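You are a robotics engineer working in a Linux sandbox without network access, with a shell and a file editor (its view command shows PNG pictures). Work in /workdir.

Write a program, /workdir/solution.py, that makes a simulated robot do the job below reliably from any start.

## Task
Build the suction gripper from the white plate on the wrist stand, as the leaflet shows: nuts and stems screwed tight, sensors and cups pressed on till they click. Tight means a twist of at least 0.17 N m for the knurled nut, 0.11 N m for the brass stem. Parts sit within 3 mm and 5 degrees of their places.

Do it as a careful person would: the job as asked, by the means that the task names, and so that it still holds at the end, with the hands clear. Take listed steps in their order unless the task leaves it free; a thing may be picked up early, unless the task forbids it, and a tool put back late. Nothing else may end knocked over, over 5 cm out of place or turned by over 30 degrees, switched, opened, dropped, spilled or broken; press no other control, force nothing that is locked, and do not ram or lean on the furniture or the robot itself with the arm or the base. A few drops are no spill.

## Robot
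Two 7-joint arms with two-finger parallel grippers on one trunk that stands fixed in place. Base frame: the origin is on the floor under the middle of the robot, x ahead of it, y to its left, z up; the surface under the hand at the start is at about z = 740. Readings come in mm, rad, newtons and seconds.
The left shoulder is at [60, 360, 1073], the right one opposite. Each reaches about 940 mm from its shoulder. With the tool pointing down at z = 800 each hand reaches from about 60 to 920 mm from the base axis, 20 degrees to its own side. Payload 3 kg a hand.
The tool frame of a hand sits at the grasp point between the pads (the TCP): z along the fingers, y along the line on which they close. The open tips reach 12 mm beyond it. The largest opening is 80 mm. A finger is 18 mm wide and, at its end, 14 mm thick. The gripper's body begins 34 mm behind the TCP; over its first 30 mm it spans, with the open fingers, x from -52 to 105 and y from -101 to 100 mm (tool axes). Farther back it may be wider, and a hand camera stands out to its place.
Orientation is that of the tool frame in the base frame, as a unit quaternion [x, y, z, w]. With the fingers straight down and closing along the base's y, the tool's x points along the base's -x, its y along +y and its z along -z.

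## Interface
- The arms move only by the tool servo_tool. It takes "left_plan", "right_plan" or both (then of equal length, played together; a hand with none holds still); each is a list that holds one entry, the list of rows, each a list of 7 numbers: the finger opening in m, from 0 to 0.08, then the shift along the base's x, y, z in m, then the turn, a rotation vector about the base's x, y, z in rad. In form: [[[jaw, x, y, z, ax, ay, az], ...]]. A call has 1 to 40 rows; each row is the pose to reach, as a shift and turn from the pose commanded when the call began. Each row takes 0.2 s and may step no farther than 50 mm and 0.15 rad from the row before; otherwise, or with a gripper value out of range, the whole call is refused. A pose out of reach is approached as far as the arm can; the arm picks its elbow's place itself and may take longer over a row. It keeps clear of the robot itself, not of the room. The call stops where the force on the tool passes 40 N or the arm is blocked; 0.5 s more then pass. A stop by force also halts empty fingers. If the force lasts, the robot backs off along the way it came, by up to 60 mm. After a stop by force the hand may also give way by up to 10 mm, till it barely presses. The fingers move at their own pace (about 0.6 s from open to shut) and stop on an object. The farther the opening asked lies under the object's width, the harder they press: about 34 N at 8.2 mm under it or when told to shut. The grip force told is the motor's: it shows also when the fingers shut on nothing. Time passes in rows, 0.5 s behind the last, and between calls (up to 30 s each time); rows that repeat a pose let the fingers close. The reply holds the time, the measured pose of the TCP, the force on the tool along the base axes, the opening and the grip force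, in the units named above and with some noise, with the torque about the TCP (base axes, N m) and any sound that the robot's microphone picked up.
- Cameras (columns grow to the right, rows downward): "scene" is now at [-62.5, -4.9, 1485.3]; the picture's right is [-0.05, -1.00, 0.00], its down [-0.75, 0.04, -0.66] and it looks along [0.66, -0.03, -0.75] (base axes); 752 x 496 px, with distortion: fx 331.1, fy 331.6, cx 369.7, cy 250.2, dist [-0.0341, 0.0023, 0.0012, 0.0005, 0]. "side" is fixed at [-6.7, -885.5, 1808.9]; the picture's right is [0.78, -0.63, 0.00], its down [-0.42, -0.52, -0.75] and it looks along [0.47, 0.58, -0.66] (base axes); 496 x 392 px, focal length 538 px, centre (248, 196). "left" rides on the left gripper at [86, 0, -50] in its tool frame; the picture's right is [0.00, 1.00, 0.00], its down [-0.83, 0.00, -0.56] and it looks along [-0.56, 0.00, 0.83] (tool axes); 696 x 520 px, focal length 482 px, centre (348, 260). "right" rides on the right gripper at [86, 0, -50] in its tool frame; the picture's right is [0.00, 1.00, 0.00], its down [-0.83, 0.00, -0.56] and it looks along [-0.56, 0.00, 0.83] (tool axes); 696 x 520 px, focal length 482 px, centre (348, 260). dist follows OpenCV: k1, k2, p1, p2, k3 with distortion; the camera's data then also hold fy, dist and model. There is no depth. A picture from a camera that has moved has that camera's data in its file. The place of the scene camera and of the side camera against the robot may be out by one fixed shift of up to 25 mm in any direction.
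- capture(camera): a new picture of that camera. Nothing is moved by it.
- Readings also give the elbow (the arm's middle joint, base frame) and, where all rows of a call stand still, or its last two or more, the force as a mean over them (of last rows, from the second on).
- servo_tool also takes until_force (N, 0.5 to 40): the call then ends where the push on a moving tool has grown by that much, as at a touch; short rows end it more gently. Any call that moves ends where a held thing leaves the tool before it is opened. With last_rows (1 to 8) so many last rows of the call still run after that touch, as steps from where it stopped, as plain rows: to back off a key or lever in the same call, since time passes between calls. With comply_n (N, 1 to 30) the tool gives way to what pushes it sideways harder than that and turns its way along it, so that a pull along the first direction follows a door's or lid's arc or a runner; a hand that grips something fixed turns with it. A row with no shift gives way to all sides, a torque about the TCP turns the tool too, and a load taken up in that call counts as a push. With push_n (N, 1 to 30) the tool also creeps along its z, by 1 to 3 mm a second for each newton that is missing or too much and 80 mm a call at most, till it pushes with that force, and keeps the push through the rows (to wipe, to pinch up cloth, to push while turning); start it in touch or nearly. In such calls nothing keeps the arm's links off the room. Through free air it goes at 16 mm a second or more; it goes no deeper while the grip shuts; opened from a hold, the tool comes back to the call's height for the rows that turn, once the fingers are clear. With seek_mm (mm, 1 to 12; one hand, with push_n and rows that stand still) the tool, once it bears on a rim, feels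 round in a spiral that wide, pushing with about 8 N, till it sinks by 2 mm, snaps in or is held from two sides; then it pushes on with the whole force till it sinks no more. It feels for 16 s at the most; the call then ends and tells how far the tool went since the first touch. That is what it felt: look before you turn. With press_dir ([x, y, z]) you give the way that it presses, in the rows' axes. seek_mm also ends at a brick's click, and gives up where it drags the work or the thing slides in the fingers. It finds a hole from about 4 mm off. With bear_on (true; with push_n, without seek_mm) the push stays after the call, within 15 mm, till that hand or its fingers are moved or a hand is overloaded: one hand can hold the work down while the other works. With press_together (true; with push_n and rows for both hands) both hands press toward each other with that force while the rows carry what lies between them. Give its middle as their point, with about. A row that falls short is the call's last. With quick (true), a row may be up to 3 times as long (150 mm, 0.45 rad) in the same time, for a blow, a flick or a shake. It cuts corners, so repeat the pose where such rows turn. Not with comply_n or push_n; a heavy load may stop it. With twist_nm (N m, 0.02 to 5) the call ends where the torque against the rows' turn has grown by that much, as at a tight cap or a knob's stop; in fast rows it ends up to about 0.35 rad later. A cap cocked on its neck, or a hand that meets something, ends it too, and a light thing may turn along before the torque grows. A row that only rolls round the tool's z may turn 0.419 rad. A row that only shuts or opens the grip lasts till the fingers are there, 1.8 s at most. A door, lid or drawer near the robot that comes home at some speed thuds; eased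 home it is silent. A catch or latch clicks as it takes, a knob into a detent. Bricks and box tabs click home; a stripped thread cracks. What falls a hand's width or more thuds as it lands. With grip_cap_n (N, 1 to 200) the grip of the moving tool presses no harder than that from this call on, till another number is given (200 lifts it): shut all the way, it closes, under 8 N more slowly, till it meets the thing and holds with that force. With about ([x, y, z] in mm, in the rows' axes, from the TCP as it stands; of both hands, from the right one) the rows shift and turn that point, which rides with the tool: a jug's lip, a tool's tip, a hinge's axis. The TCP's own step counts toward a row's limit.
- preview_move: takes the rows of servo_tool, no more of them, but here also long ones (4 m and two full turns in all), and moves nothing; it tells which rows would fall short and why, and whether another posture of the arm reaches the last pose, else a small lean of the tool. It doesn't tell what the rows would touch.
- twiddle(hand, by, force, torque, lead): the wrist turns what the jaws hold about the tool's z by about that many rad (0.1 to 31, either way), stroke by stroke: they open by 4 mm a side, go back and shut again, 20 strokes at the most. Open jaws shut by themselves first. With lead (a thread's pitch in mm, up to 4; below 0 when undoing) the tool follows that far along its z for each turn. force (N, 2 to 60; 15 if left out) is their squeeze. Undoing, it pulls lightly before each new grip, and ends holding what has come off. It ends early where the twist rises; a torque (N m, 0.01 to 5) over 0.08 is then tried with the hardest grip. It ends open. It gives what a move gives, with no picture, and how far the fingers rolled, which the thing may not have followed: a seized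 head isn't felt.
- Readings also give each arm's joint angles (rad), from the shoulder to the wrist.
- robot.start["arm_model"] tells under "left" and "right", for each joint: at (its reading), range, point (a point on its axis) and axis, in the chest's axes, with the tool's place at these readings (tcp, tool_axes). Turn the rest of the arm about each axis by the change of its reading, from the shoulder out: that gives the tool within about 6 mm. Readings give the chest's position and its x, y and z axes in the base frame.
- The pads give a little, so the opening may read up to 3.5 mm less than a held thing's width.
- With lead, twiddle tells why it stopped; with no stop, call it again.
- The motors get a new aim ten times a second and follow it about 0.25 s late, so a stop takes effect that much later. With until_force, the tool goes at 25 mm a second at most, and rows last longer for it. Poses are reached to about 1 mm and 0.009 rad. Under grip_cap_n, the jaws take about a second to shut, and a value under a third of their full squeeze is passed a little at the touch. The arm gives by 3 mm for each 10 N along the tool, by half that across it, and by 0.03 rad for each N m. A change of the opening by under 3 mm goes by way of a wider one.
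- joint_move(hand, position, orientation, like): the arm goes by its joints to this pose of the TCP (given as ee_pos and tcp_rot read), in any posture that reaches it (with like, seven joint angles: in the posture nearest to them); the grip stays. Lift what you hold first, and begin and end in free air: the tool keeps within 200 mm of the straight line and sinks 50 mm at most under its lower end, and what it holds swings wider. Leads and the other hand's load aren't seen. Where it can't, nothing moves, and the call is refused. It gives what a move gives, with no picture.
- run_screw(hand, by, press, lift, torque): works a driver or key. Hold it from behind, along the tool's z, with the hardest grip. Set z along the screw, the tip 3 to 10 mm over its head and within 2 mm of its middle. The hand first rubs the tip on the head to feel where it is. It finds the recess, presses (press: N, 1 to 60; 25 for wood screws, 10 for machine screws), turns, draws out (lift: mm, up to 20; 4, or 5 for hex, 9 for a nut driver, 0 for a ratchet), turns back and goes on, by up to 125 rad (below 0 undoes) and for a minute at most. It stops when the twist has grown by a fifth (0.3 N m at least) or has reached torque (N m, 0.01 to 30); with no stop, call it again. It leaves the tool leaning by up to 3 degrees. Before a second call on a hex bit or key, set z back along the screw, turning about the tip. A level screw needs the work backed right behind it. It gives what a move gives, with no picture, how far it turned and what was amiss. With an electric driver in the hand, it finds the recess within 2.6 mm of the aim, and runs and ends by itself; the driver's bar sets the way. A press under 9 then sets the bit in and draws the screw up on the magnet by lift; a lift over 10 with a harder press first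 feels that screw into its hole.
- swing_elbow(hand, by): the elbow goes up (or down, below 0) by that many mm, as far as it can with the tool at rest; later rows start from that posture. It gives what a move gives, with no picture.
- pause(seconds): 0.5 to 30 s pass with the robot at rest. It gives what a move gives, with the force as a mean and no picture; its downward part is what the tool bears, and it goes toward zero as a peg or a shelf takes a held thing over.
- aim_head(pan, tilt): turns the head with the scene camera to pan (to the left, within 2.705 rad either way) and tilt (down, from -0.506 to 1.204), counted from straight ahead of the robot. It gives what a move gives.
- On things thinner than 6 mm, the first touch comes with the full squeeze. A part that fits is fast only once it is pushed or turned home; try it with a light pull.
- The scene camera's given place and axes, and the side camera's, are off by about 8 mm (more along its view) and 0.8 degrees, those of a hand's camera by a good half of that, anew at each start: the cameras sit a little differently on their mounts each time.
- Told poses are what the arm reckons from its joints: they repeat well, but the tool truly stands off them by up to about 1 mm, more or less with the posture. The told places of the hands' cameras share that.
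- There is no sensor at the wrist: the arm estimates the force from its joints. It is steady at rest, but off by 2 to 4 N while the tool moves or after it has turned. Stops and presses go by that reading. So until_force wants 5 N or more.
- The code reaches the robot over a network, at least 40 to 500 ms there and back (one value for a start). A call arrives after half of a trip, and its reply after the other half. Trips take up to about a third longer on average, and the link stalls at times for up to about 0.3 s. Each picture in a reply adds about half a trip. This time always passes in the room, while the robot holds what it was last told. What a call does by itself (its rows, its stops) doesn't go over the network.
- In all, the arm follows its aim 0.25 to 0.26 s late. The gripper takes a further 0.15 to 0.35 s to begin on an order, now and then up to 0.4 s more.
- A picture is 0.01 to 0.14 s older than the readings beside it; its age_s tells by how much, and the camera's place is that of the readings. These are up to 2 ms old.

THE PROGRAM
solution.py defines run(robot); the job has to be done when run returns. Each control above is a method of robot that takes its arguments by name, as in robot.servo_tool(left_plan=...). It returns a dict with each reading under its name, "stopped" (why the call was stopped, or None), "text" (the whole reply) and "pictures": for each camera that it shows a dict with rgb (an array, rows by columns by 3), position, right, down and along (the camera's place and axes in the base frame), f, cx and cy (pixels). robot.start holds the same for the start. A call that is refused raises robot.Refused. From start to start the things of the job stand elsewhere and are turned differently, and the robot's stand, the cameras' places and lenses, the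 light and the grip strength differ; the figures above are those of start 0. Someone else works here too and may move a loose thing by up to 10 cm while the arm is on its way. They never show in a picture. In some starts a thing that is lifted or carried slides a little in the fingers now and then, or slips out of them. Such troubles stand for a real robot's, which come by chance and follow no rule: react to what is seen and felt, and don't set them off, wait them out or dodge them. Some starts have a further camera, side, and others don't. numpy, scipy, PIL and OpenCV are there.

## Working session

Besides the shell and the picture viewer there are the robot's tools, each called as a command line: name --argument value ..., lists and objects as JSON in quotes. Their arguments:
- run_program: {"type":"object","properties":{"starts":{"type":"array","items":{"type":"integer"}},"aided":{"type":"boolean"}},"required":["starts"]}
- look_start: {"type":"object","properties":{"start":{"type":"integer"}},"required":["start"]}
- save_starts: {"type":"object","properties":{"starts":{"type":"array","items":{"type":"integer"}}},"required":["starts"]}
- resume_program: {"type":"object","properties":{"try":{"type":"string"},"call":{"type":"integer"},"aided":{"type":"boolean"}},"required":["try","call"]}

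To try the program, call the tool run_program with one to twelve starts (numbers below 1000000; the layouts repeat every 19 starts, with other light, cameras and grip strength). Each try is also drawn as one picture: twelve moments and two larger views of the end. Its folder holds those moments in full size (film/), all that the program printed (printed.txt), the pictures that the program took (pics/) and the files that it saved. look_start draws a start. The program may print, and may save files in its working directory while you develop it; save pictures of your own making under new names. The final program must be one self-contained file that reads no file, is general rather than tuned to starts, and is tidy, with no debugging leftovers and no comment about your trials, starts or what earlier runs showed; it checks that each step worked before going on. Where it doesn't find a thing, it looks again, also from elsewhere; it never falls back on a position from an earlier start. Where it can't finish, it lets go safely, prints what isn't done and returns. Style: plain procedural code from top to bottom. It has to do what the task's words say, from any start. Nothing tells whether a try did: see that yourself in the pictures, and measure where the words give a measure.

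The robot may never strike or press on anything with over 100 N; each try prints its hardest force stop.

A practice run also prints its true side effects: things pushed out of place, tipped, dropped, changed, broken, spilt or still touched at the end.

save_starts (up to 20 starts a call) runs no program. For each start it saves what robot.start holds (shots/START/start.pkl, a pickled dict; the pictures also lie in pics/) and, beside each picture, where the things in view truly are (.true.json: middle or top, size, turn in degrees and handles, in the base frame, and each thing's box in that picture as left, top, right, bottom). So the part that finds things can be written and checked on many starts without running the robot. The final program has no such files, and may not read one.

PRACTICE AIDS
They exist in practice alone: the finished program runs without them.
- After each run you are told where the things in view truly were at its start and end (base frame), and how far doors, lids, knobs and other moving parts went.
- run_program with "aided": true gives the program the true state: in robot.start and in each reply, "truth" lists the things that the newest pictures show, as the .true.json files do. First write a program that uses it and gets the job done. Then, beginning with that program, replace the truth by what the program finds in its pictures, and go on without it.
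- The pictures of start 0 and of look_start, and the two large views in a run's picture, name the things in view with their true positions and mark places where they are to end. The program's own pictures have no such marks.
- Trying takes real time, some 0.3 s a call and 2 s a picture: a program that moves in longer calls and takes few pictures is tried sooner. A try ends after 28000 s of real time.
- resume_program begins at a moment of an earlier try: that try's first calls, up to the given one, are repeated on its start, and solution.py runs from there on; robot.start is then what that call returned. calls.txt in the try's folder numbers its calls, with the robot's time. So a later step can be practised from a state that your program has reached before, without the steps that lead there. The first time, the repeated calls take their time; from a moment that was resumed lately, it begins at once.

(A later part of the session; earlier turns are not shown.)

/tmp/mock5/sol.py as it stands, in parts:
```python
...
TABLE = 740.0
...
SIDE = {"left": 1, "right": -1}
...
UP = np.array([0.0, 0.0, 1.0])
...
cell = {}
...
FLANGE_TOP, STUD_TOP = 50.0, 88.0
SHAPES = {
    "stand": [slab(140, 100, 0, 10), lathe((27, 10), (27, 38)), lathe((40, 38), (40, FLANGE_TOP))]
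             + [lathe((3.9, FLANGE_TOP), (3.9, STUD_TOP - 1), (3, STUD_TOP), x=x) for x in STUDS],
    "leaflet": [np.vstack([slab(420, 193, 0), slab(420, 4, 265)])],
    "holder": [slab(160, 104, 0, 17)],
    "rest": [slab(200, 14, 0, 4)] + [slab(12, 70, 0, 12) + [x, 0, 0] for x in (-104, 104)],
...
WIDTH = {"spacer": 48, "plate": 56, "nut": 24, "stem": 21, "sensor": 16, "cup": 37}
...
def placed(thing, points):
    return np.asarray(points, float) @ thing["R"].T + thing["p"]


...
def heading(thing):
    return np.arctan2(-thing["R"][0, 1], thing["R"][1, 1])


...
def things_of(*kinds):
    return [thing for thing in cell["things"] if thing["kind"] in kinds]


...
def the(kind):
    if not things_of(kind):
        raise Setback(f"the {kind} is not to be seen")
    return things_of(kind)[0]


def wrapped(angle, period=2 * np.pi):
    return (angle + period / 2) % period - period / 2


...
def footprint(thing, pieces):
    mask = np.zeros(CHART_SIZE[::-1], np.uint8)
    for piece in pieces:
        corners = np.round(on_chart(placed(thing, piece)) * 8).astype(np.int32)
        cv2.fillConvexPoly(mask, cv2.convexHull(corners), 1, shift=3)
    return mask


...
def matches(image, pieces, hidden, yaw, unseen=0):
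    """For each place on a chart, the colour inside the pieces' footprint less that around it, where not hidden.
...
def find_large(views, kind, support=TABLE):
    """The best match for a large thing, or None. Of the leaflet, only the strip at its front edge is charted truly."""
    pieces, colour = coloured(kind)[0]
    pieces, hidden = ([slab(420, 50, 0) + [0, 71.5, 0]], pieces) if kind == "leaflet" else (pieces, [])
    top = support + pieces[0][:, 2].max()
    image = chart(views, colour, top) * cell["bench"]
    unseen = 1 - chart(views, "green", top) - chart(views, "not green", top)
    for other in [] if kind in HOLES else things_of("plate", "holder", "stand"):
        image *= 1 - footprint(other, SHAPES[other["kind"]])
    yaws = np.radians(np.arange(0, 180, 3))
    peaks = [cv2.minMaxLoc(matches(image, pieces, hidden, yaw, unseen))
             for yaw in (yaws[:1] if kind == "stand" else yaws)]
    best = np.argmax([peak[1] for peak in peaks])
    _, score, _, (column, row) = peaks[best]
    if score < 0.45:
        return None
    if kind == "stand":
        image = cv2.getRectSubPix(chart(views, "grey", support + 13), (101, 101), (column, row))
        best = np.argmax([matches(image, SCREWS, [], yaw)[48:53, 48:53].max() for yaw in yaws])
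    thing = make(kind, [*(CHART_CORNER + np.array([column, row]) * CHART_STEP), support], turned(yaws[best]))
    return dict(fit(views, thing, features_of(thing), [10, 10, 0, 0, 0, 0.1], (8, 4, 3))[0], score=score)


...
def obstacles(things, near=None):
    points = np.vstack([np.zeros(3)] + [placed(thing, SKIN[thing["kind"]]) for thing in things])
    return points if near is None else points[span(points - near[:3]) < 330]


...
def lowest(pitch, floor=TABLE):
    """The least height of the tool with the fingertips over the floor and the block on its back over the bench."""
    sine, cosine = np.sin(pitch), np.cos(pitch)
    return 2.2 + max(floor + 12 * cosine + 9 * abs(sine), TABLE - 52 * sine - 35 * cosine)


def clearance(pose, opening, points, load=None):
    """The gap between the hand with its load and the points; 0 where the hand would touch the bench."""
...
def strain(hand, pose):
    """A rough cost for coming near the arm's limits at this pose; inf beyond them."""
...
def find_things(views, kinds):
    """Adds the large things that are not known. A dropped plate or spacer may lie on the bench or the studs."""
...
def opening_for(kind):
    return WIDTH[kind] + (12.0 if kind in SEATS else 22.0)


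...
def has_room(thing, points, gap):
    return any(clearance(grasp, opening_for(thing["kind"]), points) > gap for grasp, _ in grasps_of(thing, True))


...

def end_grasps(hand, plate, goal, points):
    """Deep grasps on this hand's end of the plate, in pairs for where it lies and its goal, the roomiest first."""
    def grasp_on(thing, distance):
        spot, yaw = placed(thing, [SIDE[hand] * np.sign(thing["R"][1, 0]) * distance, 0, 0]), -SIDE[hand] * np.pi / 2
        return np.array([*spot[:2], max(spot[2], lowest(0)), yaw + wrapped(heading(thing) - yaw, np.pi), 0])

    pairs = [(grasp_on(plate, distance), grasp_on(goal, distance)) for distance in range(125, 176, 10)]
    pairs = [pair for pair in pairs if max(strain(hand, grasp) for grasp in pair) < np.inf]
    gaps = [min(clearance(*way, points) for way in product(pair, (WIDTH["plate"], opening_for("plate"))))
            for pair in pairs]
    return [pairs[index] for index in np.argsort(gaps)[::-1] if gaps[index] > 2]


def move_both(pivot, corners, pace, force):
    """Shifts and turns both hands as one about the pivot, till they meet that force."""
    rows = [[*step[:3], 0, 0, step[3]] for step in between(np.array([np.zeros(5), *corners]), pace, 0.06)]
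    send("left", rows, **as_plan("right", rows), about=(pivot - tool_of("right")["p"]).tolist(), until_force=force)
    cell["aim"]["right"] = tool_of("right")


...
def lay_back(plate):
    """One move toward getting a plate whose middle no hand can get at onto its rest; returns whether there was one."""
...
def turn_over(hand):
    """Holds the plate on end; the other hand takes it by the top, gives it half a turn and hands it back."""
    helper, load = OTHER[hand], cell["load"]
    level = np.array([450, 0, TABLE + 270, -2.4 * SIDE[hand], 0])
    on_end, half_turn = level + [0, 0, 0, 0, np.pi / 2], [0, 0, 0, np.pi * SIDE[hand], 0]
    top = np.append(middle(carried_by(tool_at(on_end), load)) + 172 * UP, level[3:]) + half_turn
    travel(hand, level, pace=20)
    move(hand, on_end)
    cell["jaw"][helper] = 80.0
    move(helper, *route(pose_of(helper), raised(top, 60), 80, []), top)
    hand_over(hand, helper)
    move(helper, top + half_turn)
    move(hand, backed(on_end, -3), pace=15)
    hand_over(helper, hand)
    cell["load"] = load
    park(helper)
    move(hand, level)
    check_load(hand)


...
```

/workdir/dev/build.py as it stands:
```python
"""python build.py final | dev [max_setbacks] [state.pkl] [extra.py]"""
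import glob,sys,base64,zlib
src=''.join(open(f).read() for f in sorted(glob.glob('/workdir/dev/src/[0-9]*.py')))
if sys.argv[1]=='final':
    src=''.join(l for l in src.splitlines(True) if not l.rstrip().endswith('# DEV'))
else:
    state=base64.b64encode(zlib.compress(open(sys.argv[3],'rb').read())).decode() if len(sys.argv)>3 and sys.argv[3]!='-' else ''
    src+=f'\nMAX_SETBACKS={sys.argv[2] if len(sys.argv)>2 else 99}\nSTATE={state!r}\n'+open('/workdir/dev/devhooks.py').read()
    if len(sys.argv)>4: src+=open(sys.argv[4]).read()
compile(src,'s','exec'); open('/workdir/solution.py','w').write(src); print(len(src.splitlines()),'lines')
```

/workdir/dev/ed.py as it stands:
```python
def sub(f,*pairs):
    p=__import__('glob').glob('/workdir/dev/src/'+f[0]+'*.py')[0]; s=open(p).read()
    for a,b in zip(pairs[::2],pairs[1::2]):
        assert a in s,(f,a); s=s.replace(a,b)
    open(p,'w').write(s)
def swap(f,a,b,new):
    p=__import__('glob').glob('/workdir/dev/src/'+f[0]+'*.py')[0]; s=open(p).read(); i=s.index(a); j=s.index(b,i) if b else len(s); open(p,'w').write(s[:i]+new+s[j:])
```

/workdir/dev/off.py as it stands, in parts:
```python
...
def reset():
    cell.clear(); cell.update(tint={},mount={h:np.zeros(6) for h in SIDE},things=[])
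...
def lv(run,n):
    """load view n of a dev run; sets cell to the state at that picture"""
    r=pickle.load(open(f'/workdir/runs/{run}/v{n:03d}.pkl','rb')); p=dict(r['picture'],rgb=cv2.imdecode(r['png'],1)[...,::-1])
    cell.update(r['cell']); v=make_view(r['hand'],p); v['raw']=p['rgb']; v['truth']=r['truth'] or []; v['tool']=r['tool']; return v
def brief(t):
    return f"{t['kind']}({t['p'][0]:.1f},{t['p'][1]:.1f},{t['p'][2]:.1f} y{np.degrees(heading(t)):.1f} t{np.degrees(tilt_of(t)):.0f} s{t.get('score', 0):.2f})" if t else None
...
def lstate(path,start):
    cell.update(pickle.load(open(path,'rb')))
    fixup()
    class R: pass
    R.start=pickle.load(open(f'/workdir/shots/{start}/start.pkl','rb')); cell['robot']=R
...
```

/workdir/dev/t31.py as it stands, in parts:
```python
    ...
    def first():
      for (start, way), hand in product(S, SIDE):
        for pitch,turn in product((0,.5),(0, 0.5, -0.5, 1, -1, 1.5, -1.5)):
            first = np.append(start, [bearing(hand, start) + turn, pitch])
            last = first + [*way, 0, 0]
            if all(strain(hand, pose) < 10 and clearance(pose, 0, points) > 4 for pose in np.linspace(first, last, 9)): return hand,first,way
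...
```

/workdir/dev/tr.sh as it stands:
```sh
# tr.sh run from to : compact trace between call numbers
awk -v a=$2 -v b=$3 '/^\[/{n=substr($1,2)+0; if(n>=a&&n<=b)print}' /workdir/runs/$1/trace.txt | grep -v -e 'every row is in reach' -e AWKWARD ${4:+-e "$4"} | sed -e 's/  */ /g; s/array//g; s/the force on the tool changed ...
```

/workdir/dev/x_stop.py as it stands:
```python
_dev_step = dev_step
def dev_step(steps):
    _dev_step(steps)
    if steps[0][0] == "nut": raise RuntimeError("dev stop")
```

```bash
cd /workdir/dev; W=170 bash tr.sh 042_start105 500 626 | grep -v "\] [LR] [0-9]" | awk '!/LAY BACK/ || c++<8' | head -50; echo; W=200 bash tr.sh 042_start110 803 808;  echo; W=200 bash tr.sh 042_start128 269 284 | grep -v SURVEY; echo; W=200 bash tr.sh 042_start128 146 158; W=170 bash tr.sh 042_start108 405 406 | grep LAY | head -3
```

```text
[500 929s p146] lies ('plate(615.0,-113.0,743.8 y86.1 t0 s0.81)', np.float64(0.84)) ('plate(613.9,-113.4,746.3 y85.6 t2 s0.81)', np.float64(0.82))
[500 929s p146] SURVEY stand(710.4,-100.1,740.0 y89.5 t0 s0.86) leaflet(990.7,-48.9,740.0 y93.3 t0 s0.83) rest(551.1,-182.2,740.0 y100.8 t0 s0.70) spacer(709.9,-100.3,790
[500 929s p146] STEP ('plate', 0) cpu 136
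[500 929s p146] LAY BACK plate(615.0,-113.0,743.8 y86.1 t0 s0.81) plate(551.1,-182.2,752.0 y100.8 t0 s0.00) [1, 0] ['cup(491.4,-126.0,740.0 y0.0 t0 s0.67)', 'nut(478.1,-4
[500 929s p146] LAY BACK plate(615.0,-113.0,743.8 y86.1 t0 s0.81) plate(560.0,-180.5,752.0 y100.8 t0 s0.00) [1, 0] []
[500 929s p146] LAY BACK plate(615.0,-113.0,743.8 y86.1 t0 s0.81) plate(542.3,-183.9,752.0 y100.8 t0 s0.00) [1, 0] ['cup(491.4,-126.0,740.0 y0.0 t0 s0.67)', 'nut(478.1,-4
[500 929s p146] LAY BACK plate(615.0,-113.0,743.8 y86.1 t0 s0.81) plate(568.8,-178.8,752.0 y100.8 t0 s0.00) [1, 0] []
[500 929s p146] LAY BACK plate(615.0,-113.0,743.8 y86.1 t0 s0.81) plate(533.5,-185.6,752.0 y100.8 t0 s0.00) [1, 0] ['cup(491.4,-126.0,740.0 y0.0 t0 s0.67)', 'cup(490.8,-2
[500 929s p146] LAY BACK plate(615.0,-113.0,743.8 y86.1 t0 s0.81) plate(577.7,-177.1,752.0 y100.8 t0 s0.00) [5, 0] []
[500 929s p146] LAY BACK plate(615.0,-113.0,743.8 y86.1 t0 s0.81) plate(524.6,-187.3,752.0 y100.8 t0 s0.00) [1, 0] ['cup(491.4,-126.0,740.0 y0.0 t0 s0.67)', 'cup(490.8,-2
[500 929s p146] LAY BACK plate(615.0,-113.0,743.8 y86.1 t0 s0.81) plate(557.7,-216.6,752.0 y100.8 t0 s0.00) [0, 0] ['cup(491.4,-126.0,740.0 y0.0 t0 s0.67)', 'nut(478.1,-4
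[502 929s p146] PLAN ('left', 'nut(478.1,-42.2,740.0 y0.0 t0 s0.68)', ([478.13, -42.19, 755. , -0.79, 0.]), ([490. , 90. , 755. , -0.79, 0.]))
[504 951s p146] UNWOUND left [-0.56 0.2 0. 1.82 -0. 1.13 -0.56] [-1.14 -0.58 0.56 2.64 0.34 1.03 -0.84] 
[508 958s p148] INSPECT left nut(478.1,-42.2,740.0 y0.0 t0 s0.68) -> nut(477.5,-41.7,740.0 y0.0 t0 s0.80) last view 0.91 [0.28 -0.12 -0.]
[510 958s p148] PLAN ('left', 'nut(477.5,-41.7,740.0 y0.0 t0 s0.80)', ([477.55, -41.72, 755.03, -0.79, 0.]), ([490. , 90. , 755. , -0.79, 0.]))
[513 969s p148] GRASP left nut(477.5,-41.7,740.0 y0.0 t0 s0.80) [477.55 -41.72 755.03 -0.79 0.] load [0.27 -0. 15.37] opening 22.3
[516 973s p149] LOAD nut [0.27 -0. 15.37] -> [0.04 -0.08 15.43] share 0.89
[518 977s p149] PUT left nut(490.0,89.9,740.0 y0.2 t0 s0.80) [490.1 89.9 755.8 -0.79 0.]
[522 982s p149] PLAN ('left', 'cup(563.2,90.5,740.0 y0.0 t0 s0.75)', ([563.19, 90.5 , 765. , -0.52, 0.]), ([472. , 270. , 765. , -0.52, 0.]))
[524 992s p149] UNWOUND left [-0.56 0.2 0. 1.82 -0. 1.13 -0.56] [-1.16 -0.58 0.58 2.64 0.36 1.03 -0.85] 
[528 999s p151] INSPECT left cup(563.2,90.5,740.0 y0.0 t0 s0.75) -> cup(562.3,91.1,740.6 y-0.0 t0 s0.90) last view 0.9 [0.15 0.04 0.]
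[530 999s p151] PLAN ('left', 'cup(562.3,91.1,740.6 y-0.0 t0 s0.90)', ([562.28, 91.11, 765.58, -0.52, 0.]), ([472. , 270. , 765. , -0.52, 0.]))
[533 1010s p151] GRASP left cup(562.3,91.1,740.6 y-0.0 t0 s0.90) [562.28 91.11 765.58 -0.52 0.] load [0.02 -0. 25.22] opening 35.6
[536 1014s p152] LOAD cup [0.02 -0. 25.22] -> [0.04 0.37 24.83] share 0.74
[538 1018s p152] PUT left cup(472.0,270.4,740.0 y-0.0 t0 s0.90) [471.9 270. 765.6 -0.52 -0.]
[542 1023s p152] PLAN ('left', 'cup(491.4,-126.0,740.0 y0.0 t0 s0.67)', ([491.41, -126.03, 765. , -2.36, 0.]), ([562. , 108. , 765. , -2.36, 0.]))
[544 1032s p152] UNWOUND left [-0.56 0.2 0. 1.82 -0. 1.13 -0.56] [-1.17 -0.59 0.58 2.64 0.36 1.04 -0.85] 
[548 1040s p154] INSPECT left cup(491.4,-126.0,740.0 y0.0 t0 s0.67) -> cup(491.1,-124.8,740.4 y-0.0 t0 s0.91) last view 0.95 [0.05 -0.13 0.]
[550 1040s p154] PLAN ('left', 'cup(491.1,-124.8,740.4 y-0.0 t0 s0.91)', ([491.07, -124.81, 765.4 , -2.36, 0.]), ([562. , 108. , 765. , -2.36, 0.]))
[553 1052s p154] GRASP left cup(491.1,-124.8,740.4 y-0.0 t0 s0.91) [491.07 -124.81 765.4 -2.36 0.] load [-0.53 0. 24.7] opening 35.3
[556 1056s p155] LOAD cup [-0.53 0. 24.7] -> [-0.5 -0.07 24.42] share 0.61
[558 1060s p155] PUT left cup(561.1,107.1,740.0 y-0.2 t0 s0.91) [561.6 107.4 765.1 -2.36 0.]
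[562 1064s p155] PLAN ('left', 'cup(561.1,107.1,740.0 y-0.2 t0 s0.91)', ([561.07, 107.15, 765. , -1.05, 0.]), ([562. , 270. , 765. , -1.05, 0.]))
[564 1078s p155] UNWOUND left [-0.56 0.2 0. 1.82 -0. 1.13 -0.56] [-1.14 -0.58 0.56 2.63 0.35 1.03 -0.84] 
[568 1085s p157] INSPECT left cup(561.1,107.1,740.0 y-0.2 t0 s0.91) -> cup(560.2,107.6,740.1 y-0.2 t0 s0.84) last view 0.89 [0.22 0.03 -0.]
[570 1085s p157] PLAN ('left', 'cup(560.2,107.6,740.1 y-0.2 t0 s0.84)', ([560.21, 107.64, 765.06, -1.05, 0.]), ([562. , 270. , 765. , -1.05, 0.]))
[573 1097s p157] GRASP left cup(560.2,107.6,740.1 y-0.2 t0 s0.84) [560.21 107.64 765.06 -1.05 0.] load [0.05 0. 24.94] opening 35.0
[576 1101s p158] LOAD cup [0.05 0. 24.94] -> [0.07 0.27 24.5] share 0.75
[578 1105s p158] PUT left cup(561.9,270.8,740.0 y-0.3 t0 s0.84) [561.7 270.5 764.9 -1.05 -0.]
[582 1109s p158] PLAN ('left', 'cup(490.8,-234.0,740.0 y0.0 t0 s0.84)', ([490.79, -233.97, 765. , -1.05, 0.]), ([562. , 108. , 765. , -1.05, 0.]))
[588 1122s p160] INSPECT left cup(490.8,-234.0,740.0 y0.0 t0 s0.84) -> cup(490.6,-232.4,740.0 y-0.0 t0 s0.87) last view 0.94 [0.24 0.1 -0.]
[590 1122s p160] PLAN ('left', 'cup(490.6,-232.4,740.0 y-0.0 t0 s0.87)', ([490.64, -232.4 , 765.02, -1.05, 0.]), ([562. , 108. , 765. , -1.05, 0.]))
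[593 1134s p160] GRASP left cup(490.6,-232.4,740.0 y-0.0 t0 s0.87) [490.64 -232.4 765.02 -1.05 0.] load [0.02 0. 25.18] opening 36.6
[596 1138s p161] LOAD cup [0.02 0. 25.18] -> [0.08 0.04 24.2] share 0.72
[598 1142s p161] PUT left cup(562.0,107.6,740.0 y0.0 t0 s0.87) [562. 107.5 765.4 -1.05 -0.]
[602 1147s p161] PLAN ('left', 'cup(562.0,107.6,740.0 y0.0 t0 s0.87)', ([561.95, 107.61, 765. , -1.05, 0.]), ([472. , -216. , 765. , -1.05, 0.]))
[606 1156s p163] INSPECT left cup(562.0,107.6,740.0 y0.0 t0 s0.87) -> cup(561.7,107.3,740.4 y0.0 t0 s0.89) last view 0.91 [0.15 -0.1 -0.]
[608 1156s p163] PLAN ('left', 'cup(561.7,107.3,740.4 y0.0 t0 s0.89)', ([561.75, 107.25, 765.37, -0.79, 0.]), ([472. , -216. , 765. , -0.79, 0.]))
[612 1170s p163] GRASP left cup(561.7,107.3,740.4 y0.0 t0 s0.89) [561.75 107.25 765.37 -0.79 0.] load [-0.07 -0. 25.23] opening 35.3
[615 1175s p164] LOAD cup [-0.07 -0. 25.23] -> [-0.06 0.31 24.98] share 0.78

[803 1695s p208] R 2 [490.6 9.1 793.1] off [-0.01 -0.32 0.12] 0.001 F [0.3 -3.3 2.] Tz 0.1 open 77.6 0.1 q [0.1 0.6 0.6 -0.6 -0.2] 
[804 1698s p208] R 2 {'until_force': 12} [491. 8.5 757.] off [-0.41 0.28 0.22] 0.001 F [0.6 0.1 1.3] Tz -0.06 open 77.6 0.0 q [0.2 0.7 0.5 -0.7 -0.2] 
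[805 1700s p208] R 1 {'grip_cap_n': 200} [490.9 8.4 757.2] off [-0.19 0.3 -0.04] 0.001 F [1.7 0.7 0.7] Tz 0.07 open 56.0 43.0 q [0.2 0.7 0.5 -0.7 -0.2] ['heard: thud, thud']
[805 1700s p208] GRASP right plate(498.4,7.2,748.2 y76.4 t2 s0.73) [490.59 8.78 757.22 1.33 0.] load [-0.45 -0. 8.77] opening 56.0
[806 1702s p208] R 4 [490.5 8.7 812.2] off [0.09 0.08 0.02] 0.001 F [0. 1.6 -5.6] Tz 0.07 open 56.0 43.4 q [0.1 0.6 0.6 -0.6 -0.2] 
[807 1708s p208] R 20 [450.3 0.3 1010.4] off [-0.3 -0.3 -0.4] 0.003 F [1.2 0.5 -0.6] Tz 0.03 open 0.0 33.0 q [-0.2 0. 0.9 -0. -1.6] ['heard: thud, thud', 'stopped in row 20 (right hand): the held thin
[807 1708s p208] SETBACK the plate has slipped out of the fingers @ run>fit_part>fetch>turn_over>travel>move>send>send
[808 1709s p208] R 1 [450.3 0.2 1010.3] off [0. 0.1 0.1] 0.0 F [0.8 0.1 0.1] Tz 0.04 open 8.0 0.1 q [-0.2 0. 0.9 -0. -1.6] 

[269 479s p80] lies ('plate(732.7,-49.0,746.5 y92.9 t0 s0.85)', np.float64(0.74)) ('plate(730.8,-49.0,748.2 y93.0 t16 s0.85)', np.float64(1.05))
[269 479s p80] STEP ('plate', 0) cpu 77
[269 479s p80] LAY BACK plate(730.8,-49.0,748.2 y93.0 t16 s0.85) plate(476.5,-24.8,752.0 y77.0 t0 s0.00) [1, 6] []
[269 479s p80] PLAN None
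[269 479s p80] CARRY plate(730.8,-49.0,748.2 y93.0 t16 s0.85) plate(476.5,-24.8,752.0 y77.0 t0 s0.00) 120.0 {'left': (([724.29, 75.81, 754.2 , -1.52, 0.]), ([504.71, 96.97, 754.2 , -1.8 , 0.])), 'righ
[270 497s p80] L 14 [380.2 559.7 1040.8] off [-0.2 0.3 -0.8] 0.003 F [-1.5 -0.5 -1.1] Tz -0.14 open 79.6 0.0 q [0.6 -0.9 -1. -0.8 0.1] 
[271 503s p80] L 22 [724.2 75.7 793.8] off [0.09 0.11 0.4] 0.005 F [1. -2.7 -1.8] Tz -0.13 open 79.6 0.0 q [2.9 -1.3 -2.1 -1.1 -0.6] 
[272 505s p80] L 2 {'until_force': 12} [724.6 76.3 754.5] off [-0.31 -0.49 -0.3] 0.005 F [1.3 0.6 1.9] Tz 0.05 open 79.6 0.0 q [2.9 -1.4 -2.1 -1.2 -0.6] 
[273 510s p80] R 21 [737.5 -173.8 794.3] off [-0.21 -0.05 -0.1] 0.004 F [-0.7 2. 0.2] Tz -0.02 open 78.3 0.0 q [0.2 0.8 0.1 -0.1 -1.3] 
[274 513s p80] R 2 {'until_force': 12} [737.2 -173.9 754.4] off [0.09 0.05 -0.2] 0.004 F [0.7 0.3 0.1] Tz 0.09 open 78.3 0.1 q [0.2 0.9 0.1 -0.1 -1.3] 
[275 515s p80] L 1 {'grip_cap_n': 20} [724.3 76.1 754.5] off [0.08 -0.14 -0.21] 0.005 F [3.4 -0.2 0.7] Tz 0.07 open 55.9 17.9 q [2.9 -1.4 -2.1 -1.2 -0.6] 
[276 517s p80] R 1 {'grip_cap_n': 20} [737.3 -174. 754.6] off [-0.04 0.13 -0.34] 0.003 F [0.3 0.2 -0.5] Tz 0.22 open 55.8 18.1 q [0.2 0.9 0.1 -0.1 -1.3] 
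[277 520s p80] L 32 {'right_plan': [[[0.0, 0.0, 0.0, 0.008, 0.0, 0.0, 0.0], [0.0, 0.0, 0.0, 0.008, 0.0, 0.0, 0.0], [0.0, 0.0034187252078447966, 0.00017909287109668648, 0.014, 0.0, 0.0, 0.0], [0.0, 0.0
[278 522s p80] L 36 {'right_plan': [[[0.0, 0.0, 0.0, -0.0034285714285714284, 0.0, 0.0, 0.0], [0.0, 0.0, 0.0, -0.006857142857142857, 0.0, 0.0, 0.0], [0.0, 0.0, 0.0, -0.010285714285714287, 0.0, 0.0, 0.0
[279 523s p80] L 1 [727.8 75.4 776.9] off [0.8 0. -1.1] 0.0 F [0.4 0.9 -0.8] Tz -0.12 open 78.1 0.0 q [2.8 -1.3 -2.1 -1.2 -0.6] 
[280 525s p80] R 1 [741. -173.9 779.2] off [0.1 -0.1 0.3] 0.003 F [1.5 0.9 1.4] Tz 0.2 open 78.1 0.0 q [0.2 0.9 0.1 -0.1 -1.3] 
[281 526s p80] L 1 [727.7 75.4 776.8] off [0.66 0. -0.67] 0.0 F [0.7 0.1 -0.8] Tz -0.13 open 78.1 0.1 q [2.8 -1.3 -2.1 -1.2 -0.6] 
[282 529s p80] L 3 {'until_force': 30} [728. 75.7 831.6] off [0.17 -0.37 -0.27] 0.001 F [-1.1 0.4 1.] Tz 0.02 open 78.1 0.0 q [2.8 -1.3 -2. -1.2 -0.6] 
[283 530s p80] R 1 [741.1 -173.9 779.2] off [-0.03 -0.07 0.21] 0.002 F [0.3 1.2 1.] Tz 0.24 open 78.1 0.1 q [0.2 0.9 0.1 -0.1 -1.3] 
[284 533s p80] R 3 {'until_force': 30} [740.3 -173.5 834.3] off [0.78 -0.38 0.05] 0.001 F [1.3 -0.3 -0.8] Tz -0.08 open 78.1 0.0 q [0.2 0.8 0.1 -0.1 -1.3] 
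[284 533s p80] SETBACK the plate did not get to its rest: stopped in row 7 (right hand): the held thing left the tool

[146 256s p39] lies ('spacer(744.1,-454.4,739.5 y147.6 t0 s0.85)', np.float64(0.88)) ('spacer(744.2,-454.4,739.4 y147.6 t0 s0.85)', np.float64(0.73)) ('spacer(714.8,-434.9,868.3 y73.6 t79 s0.85)', np.
[146 256s p39] INSPECT right spacer(746.1,-454.4,740.0 y147.2 t0 s0.85) -> spacer(744.1,-454.4,739.5 y147.6 t0 s0.85) last view 0.49 [0.8 -0.59 -0.]
[148 258s p39] R 2 [744.1 -454.9 790.1] off [-0.02 0.5 0.38] 0.006 F [1.4 0.1 -2.8] Tz 0.02 open 69.8 0.0 q [-0.2 0.8 0.1 -0.1 0.5] 
[149 261s p39] R 2 {'until_force': 12} [744.4 -454.1 754.3] off [-0.32 -0.3 0.18] 0.005 F [-1. -1.3 2.3] Tz 0.0 open 69.8 0.0 q [-0.2 0.9 0.1 -0.1 0.5] 
[150 262s p39] R 1 {'grip_cap_n': 200} [744.4 -454.2 754.4] off [-0.23 -0.11 0.03] 0.003 F [-0.5 -2. 1.2] Tz 0.08 open 47.9 30.0 q [-0.2 0.9 0.1 -0.1 0.5] 
[150 262s p39] GRASP right spacer(744.1,-454.4,739.5 y147.6 t0 s0.85) [744.08 -454.4 754.48 -0.57 0.] load [0.08 -0. 14.82] opening 47.9
[151 264s p39] R 4 [744.3 -454.3 809.2] off [-0.22 -0.1 0.28] 0.005 F [0.5 -1. -2.] Tz -0.04 open 47.9 29.6 q [-0.2 0.8 0.1 -0.1 0.5] 
[152 270s p39] R 26 [659.6 -49.5 864.5] off [0.58 -0.71 0.5] 0.005 F [-1.7 0.6 3.1] Tz 0.01 open 47.9 30.4 q [-0. 0.7 0.6 -0.5 -0.8] 
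[153 270s p40] LOAD spacer [0.08 -0. 14.82] -> [0.07 -0.26 14.92] share 0.46
[154 272s p40] R 3 [660.1 -50.2 847.5] off [-0.01 0.32 -0.58] 0.003 F [-0.6 -0.4 3.4] Tz -0.03 open 47.9 29.7 q [-0. 0.8 0.6 -0.5 -0.8] 
[155 275s p40] R 13 {'until_force': 8} [660.3 -49.7 809.6] off [-0.21 -0.28 -6.59] 0.002 F [-0.5 0.4 -0.1] Tz 0.07 open 47.7 30.1 q [0. 0.8 0.5 -0.6 -0.8] ['stopped in row 13 (right hand): touch']
[155 275s p40] TOUCH spacer [0.21 0.18 4.68]
[156 277s p40] R 6 {'push_n': 8} [660.3 -49.5 809.5] off [0. -0.2 0.1] 0.003 F [-3.7 -1.8 5.] Tz 0.0 open 47.7 29.9 q [0. 0.8 0.5 -0.6 -0.8] 
[156 277s p40] PUSHED spacer [0.21 0.38 4.58]
[157 294s p40] R 6 {'push_n': 8, 'seek_mm': 4} [659.8 -50. 808.8] off [0.5 0.36 0.77] 0.034 F [11.8 2.9 3.3] Tz -0.15 open 47.7 30.1 q [-0. 0.8 0.5 -0.5 -0.8] ['the right tool went since the first tou
[157 294s p40] PUSHED spacer {'seek_mm': 4} [-0.33 0.35 3.88]
[157 294s p40] SETBACK the spacer does not go in @ run>fit_part>insert
[158 297s p40] R 5 {'until_force': 25} [655.6 -51. 855.4] off [4.23 -0.56 3.38] 0.009 F [-0.2 0.2 -1.1] Tz -0.02 open 47.7 30.0 q [-0. 0.7 0.6 -0.5 -0.8] 
[405 672s p120] LAY BACK plate(811.7,-47.8,741.1 y90.5 t0 s0.85) plate(544.1,-86.1,752.0 y95.4 t0 s0.00) [0, 0] []
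[405 672s p120] LAY BACK plate(811.7,-47.8,741.1 y90.5 t0 s0.85) plate(553.0,-85.3,752.0 y95.4 t0 s0.00) [0, 0] []
[405 672s p120] LAY BACK plate(811.7,-47.8,741.1 y90.5 t0 s0.85) plate(535.1,-87.0,752.0 y95.4 t0 s0.00) [0, 0] []
```

```bash
cd /workdir/dev; python - <<'E'
import cv2,glob,numpy as np
ims=[]
for s in (100,105,108,128):
    im=cv2.imread(f'/workdir/runs/042_start{s}/film.png'); 
    f=sorted(glob.glob(f'/workdir/runs/042_start{s}/film/*'))
    print(f[-5:])
    im=cv2.imread([g for g in f if 'end' not in g][-2]); ims.append(cv2.resize(im[90:330,200:560],None,fx=1.8,fy=1.8,interpolation=cv2.INTER_CUBIC))
cv2.imwrite('/tmp/a.png',np.vstack([np.hstack(ims[:2]),np.hstack(ims[2:])]))
E
```

```text
['/workdir/runs/042_start100/film/07_222s.png', '/workdir/runs/042_start100/film/08_277s.png', '/workdir/runs/042_start100/film/09_326s.png', '/workdir/runs/042_start100/film/10_406s.png', '/workdir/runs/042_start100/film/11_487s.png']
['/workdir/runs/042_start105/film/07_656s.png', '/workdir/runs/042_start105/film/08_853s.png', '/workdir/runs/042_start105/film/09_1004s.png', '/workdir/runs/042_start105/film/10_1175s.png', '/workdir/runs/042_start105/film/11_1343s.png']
['/workdir/runs/042_start108/film/07_336s.png', '/workdir/runs/042_start108/film/08_483s.png', '/workdir/runs/042_start108/film/09_604s.png', '/workdir/runs/042_start108/film/10_808s.png', '/workdir/runs/042_start108/film/11_874s.png']
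['/workdir/runs/042_start128/film/07_275s.png', '/workdir/runs/042_start128/film/08_349s.png', '/workdir/runs/042_start128/film/09_459s.png', '/workdir/runs/042_start128/film/10_582s.png', '/workdir/runs/042_start128/film/11_728s.png']
```

View /tmp/a.png

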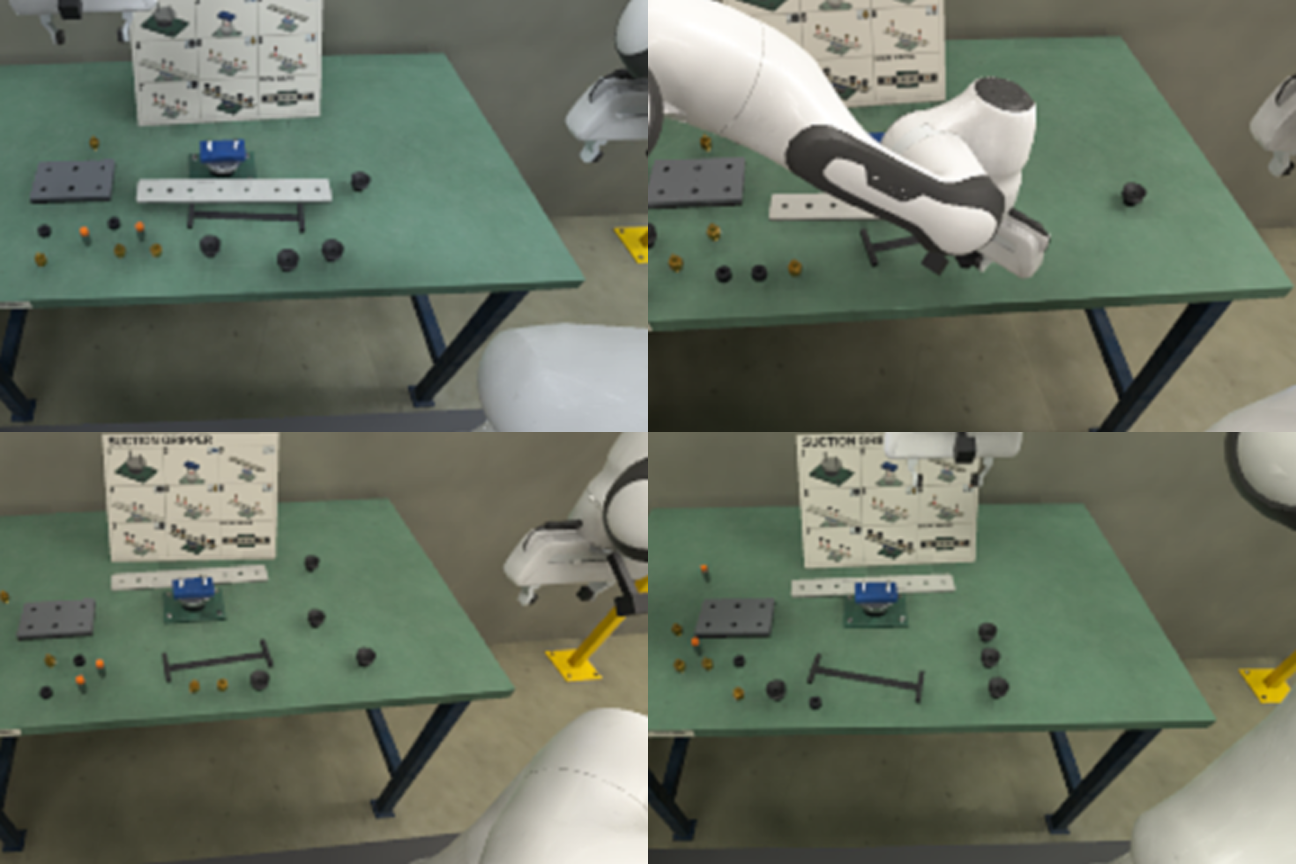

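```bash
cd /workdir/dev; cat > e53.py <<'E'
from ed import *
sub('3','''    peaks = [cv2.minMaxLoc(matches(image, pieces, hidden, yaw, unseen))
''','''    region = footprint(the("stand"), SHAPES["stand"][2:3]) if support == TABLE + STUD_TOP else None
    peaks = [cv2.minMaxLoc(matches(image, pieces, hidden, yaw, unseen), region)
''')
swap('6','def end_grasps(','def move_both(','''def end_grasps(hand, plate, goal, points):
    """Grasps on this hand's end of the plate, in pairs for where it lies and its goal; deep and roomy ones first."""
    def grasp_on(thing, distance, height):
        spot = placed(thing, [SIDE[hand] * np.sign(thing["R"][1, 0]) * distance, 0, 0]) + height * UP
        yaw = -SIDE[hand] * np.pi / 2
        return np.array([*spot[:2], max(spot[2], lowest(0)), yaw + wrapped(heading(thing) - yaw, np.pi), 0])

    options = []
    for distance, height in product(range(115, 186, 10), (0, 12)):
        pair = grasp_on(plate, distance, height), grasp_on(goal, distance, height)
        if max(strain(hand, grasp) for grasp in pair) < np.inf:
            gap = min(clearance(*way, points) for way in product(pair, (WIDTH["plate"], opening_for("plate"))))
            options += [(height - gap, pair)] * bool(gap > 1)
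    return [pair for _, pair in sorted(options, key=lambda option: option[0])]


''')
sub('6','''    level = np.array([450, 0, TABLE + 270,''','''    level = np.array([the("stand")["p"][0] - 160, 0, TABLE + 270,''')
E
python e53.py; cat > t47.py <<'E'
from off import *
import off
off.carry_by_ends=lambda *a: print('CARRY',brief(a[0]),brief(a[1]),a[2]); off.survey=lambda:None
off.plan_shift=lambda things,takers: print('plan_shift',[brief(t) for t in things])
for run,s,st,vs in (('039_start106',106%19,'state194.pkl',range(46,58)),('042_start100',100%19,'state235.pkl',range(52,64)),('042_start105',105%19,'state500.pkl',range(135,147)),('042_start105',105%19,'state652.pkl',range(167,179))):
    reset(); views=[lv(run,n) for n in vs]
    lstate(f'/workdir/runs/{run}/{st}',s)
    cell['things']=[t for t in cell['things'] if t['kind']!='plate']
    find_things(views,['plate']); print('==',run,brief(the('plate')),brief(the('rest')),[ (t['centre'],t['yaw'],t['tilt']) for v in views for t in v['truth'] if t['name']=='white tool plate'][:1])
    t=time.time(); print(has_room(the('plate'),obstacles(things_of("stand", "spacer", "rest", "holder")),2.5) or lay_back(the('plate')),time.time()-t)
E
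python t47.py | cut -c1-200 | awk '/^==/{c=0} !/LAY BACK/ || c++<4'
```

```text
  lies ('plate(709.9,-155.1,828.3 y103.3 t0 s0.78)', np.float64(1.05)) ('plate(709.9,-155.1,828.3 y103.3 t0 s0.78)', np.float64(0.9))
== 039_start106 plate(709.9,-155.1,828.3 y103.3 t0 s0.78) rest(550.0,-78.7,740.0 y89.2 t0 s0.78) [([710.0, -156.0, 833.0], -77.0, 0)]
True 0.0010819435119628906
  lies ('plate(590.0,-68.8,754.1 y88.0 t0 s0.79)', np.float64(1.08)) ('plate(590.2,-68.8,754.3 y88.0 t3 s0.79)', np.float64(0.94))
== 042_start100 plate(590.0,-68.8,754.1 y88.0 t0 s0.79) rest(538.2,-89.3,740.0 y85.1 t0 s0.77) [([590.0, -69.0, 758.0], -92.0, 3)]
LAY BACK plate(590.0,-68.8,754.1 y88.0 t0 s0.79) plate(538.2,-89.3,752.0 y85.1 t0 s0.00) [10, 12] []
LAY BACK plate(590.0,-68.8,754.1 y88.0 t0 s0.79) plate(547.2,-90.1,752.0 y85.1 t0 s0.00) [11, 12] []
LAY BACK plate(590.0,-68.8,754.1 y88.0 t0 s0.79) plate(529.2,-88.5,752.0 y85.1 t0 s0.00) [10, 8] []
plan_shift []
PLAN None
CARRY plate(590.0,-68.8,754.1 y88.0 t0 s0.79) plate(529.2,-88.5,752.0 y85.1 t0 s0.00) {'left': (array([594.77,  66.15, 754.2 ,  -1.61,   0.  ]), array([540.83,  45.98, 754.2 ,  -1.66,   0.  ])), 'righ
True 0.7547132968902588
  lies ('plate(615.0,-113.0,743.8 y86.1 t0 s0.81)', np.float64(0.84)) ('plate(613.9,-113.4,746.3 y85.6 t2 s0.81)', np.float64(0.82))
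== 042_start105 plate(615.0,-113.0,743.8 y86.1 t0 s0.81) rest(551.1,-182.2,740.0 y100.8 t0 s0.70) [([614.0, -112.0, 750.0], -94.0, 178)]
LAY BACK plate(615.0,-113.0,743.8 y86.1 t0 s0.81) plate(551.1,-182.2,752.0 y100.8 t0 s0.00) [2, 3] ['cup(491.4,-126.0,740.0 y0.0 t0 s0.67)', 'nut(478.1,-42.2,740.0 y0.0 t0 s0.68)']
LAY BACK plate(615.0,-113.0,743.8 y86.1 t0 s0.81) plate(560.0,-180.5,752.0 y100.8 t0 s0.00) [2, 3] []
plan_shift []
PLAN None
CARRY plate(615.0,-113.0,743.8 y86.1 t0 s0.81) plate(560.0,-180.5,752.0 y100.8 t0 s0.00) {'left': (array([623.46,  11.73, 754.2 ,  -1.64,   0.  ]), array([536.51, -57.75, 754.2 ,  -1.38,   0.  ])), 'r
True 0.4650723934173584
  lies ('plate(615.7,-112.9,743.1 y86.3 t0 s0.81)', np.float64(0.83)) ('plate(614.3,-113.9,746.1 y85.6 t2 s0.81)', np.float64(0.77))
== 042_start105 plate(615.7,-112.9,743.1 y86.3 t0 s0.81) rest(551.5,-182.8,740.0 y100.9 t0 s0.66) [([614.0, -112.0, 750.0], -94.0, 178)]
LAY BACK plate(615.7,-112.9,743.1 y86.3 t0 s0.81) plate(551.5,-182.8,752.0 y100.9 t0 s0.00) [14, 0] []
LAY BACK plate(615.7,-112.9,743.1 y86.3 t0 s0.81) plate(560.3,-181.1,752.0 y100.9 t0 s0.00) [14, 0] []
LAY BACK plate(615.7,-112.9,743.1 y86.3 t0 s0.81) plate(542.6,-184.5,752.0 y100.9 t0 s0.00) [14, 0] []
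LAY BACK plate(615.7,-112.9,743.1 y86.3 t0 s0.81) plate(569.1,-179.4,752.0 y100.9 t0 s0.00) [14, 0] []
plan_shift []
PLAN None
False 7.663239479064941
```

```bash
cd /workdir/dev; python - <<'E'
from ed import *
sub('6','product(range(115, 186, 10), (0, 12))','product(range(115, 186, 10), (0, 10, 16))')
E
python t47.py | cut -c1-200 | awk '/^==/{c=0} !/LAY BACK/ || c++<2' | tail -6; python build.py dev 3 /workdir/runs/042_start105/state500.pkl x_stop.py; sed -n 498,503p /workdir/runs/042_start105/calls.txt | cut -c1-120
```

```text
== 042_start105 plate(615.7,-112.9,743.1 y86.3 t0 s0.81) rest(551.5,-182.8,740.0 y100.9 t0 s0.66) [([614.0, -112.0, 750.0], -94.0, 178)]
LAY BACK plate(615.7,-112.9,743.1 y86.3 t0 s0.81) plate(551.5,-182.8,752.0 y100.9 t0 s0.00) [22, 5] []
plan_shift []
PLAN None
CARRY plate(615.7,-112.9,743.1 y86.3 t0 s0.81) plate(551.5,-182.8,752.0 y100.9 t0 s0.00) {'left': (array([627.08,  61.7 , 754.2 ,  -1.64,   0.  ]), array([518.48, -10.92, 754.2 ,  -1.38,   0.  ])), 'r
True 0.37563586235046387
1849 lines
498 926.3 s capture
499 928.6 s servo_tool
500 929.0 s capture
501 944.4 s preview_move
502 945.1 s preview_move
503 949.6 s servo_tool
```

resume_program --try "042_start105" --call 500 --aided true

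```text
start 105: the program ran to its end; ended at 1449 s after 233 calls; force stops 0; side effects: none; picture: runs/043_start105/film.png
truly, at the start (base frame, mm): spacer block middle [518.0, -420.0, 749.0], turned -17.0 degrees; white tool plate middle [607.0, -175.0, 756.0], turned -84.0 degrees; knurled nut middle [477.0, -42.0, 747.0], turned 175.0 degrees; knurled nut middle [737.0, 75.0, 747.0], turned -42.0 degrees; brass stem middle [567.0, 164.0, 757.0], turned 118.0 degrees; brass stem middle [793.0, 21.0, 757.0], turned 48.0 degrees; brass stem middle [785.0, 198.0, 757.0], turned 5.0 degrees; brass stem middle [853.0, 248.0, 757.0], turned -137.0 degrees; part sensor middle [722.0, 356.0, 762.0], turned -130.0 degrees; part sensor middle [800.0, 142.0, 762.0], turned -123.0 degrees; suction cup middle [714.0, -256.0, 755.0], turned -167.0 degrees; suction cup middle [608.0, -532.0, 755.0], turned 103.0 degrees; suction cup middle [828.0, -218.0, 755.0], turned 155.0 degrees; suction cup middle [814.0, -132.0, 755.0], turned -42.0 degrees; plate rest middle [607.0, -175.0, 746.0], turned -84.0 degrees; stem holder middle [690.0, 205.0, 748.0], turned -90.0 degrees
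truly, at the end (base frame, mm): spacer block middle [711.0, -100.0, 799.0], turned 90.0 degrees; white tool plate middle [710.0, -100.0, 812.0], turned -90.0 degrees; knurled nut middle [477.0, -42.0, 747.0], turned 175.0 degrees; knurled nut middle [491.0, 143.0, 747.0], turned -46.0 degrees; brass stem middle [567.0, 164.0, 757.0], turned 118.0 degrees; brass stem middle [509.0, 215.0, 757.0], turned 54.0 degrees; brass stem middle [785.0, 198.0, 757.0], turned 5.0 degrees; brass stem middle [489.0, 36.0, 757.0], turned -24.0 degrees; part sensor middle [722.0, 356.0, 762.0], turned -130.0 degrees; part sensor middle [800.0, 142.0, 762.0], turned -123.0 degrees; suction cup middle [472.0, 271.0, 755.0], turned -168.0 degrees; suction cup middle [608.0, -532.0, 755.0], turned 103.0 degrees; suction cup middle [491.0, -125.0, 755.0], turned 156.0 degrees; suction cup middle [491.0, -233.0, 755.0], turned -43.0 degrees; plate rest middle [578.0, -182.0, 746.0], turned -73.0 degrees; leaflet middle [989.0, -49.0, 873.0], turned -86.0 degrees
Setback with the plate: the plate did not get to its rest: stopped in row 10 (right hand): the held thing left the tool; the commanded pose is now the measured one
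Setback with the plate: the plate did not get to its rest: stopped in row 6 (right hand): the held thing left the tool; the commanded pose is now the measured one
Setback with the plate: the plate has slipped out of the fingers
time 1448.9 calls 733 pictures 209 setbacks 3
```

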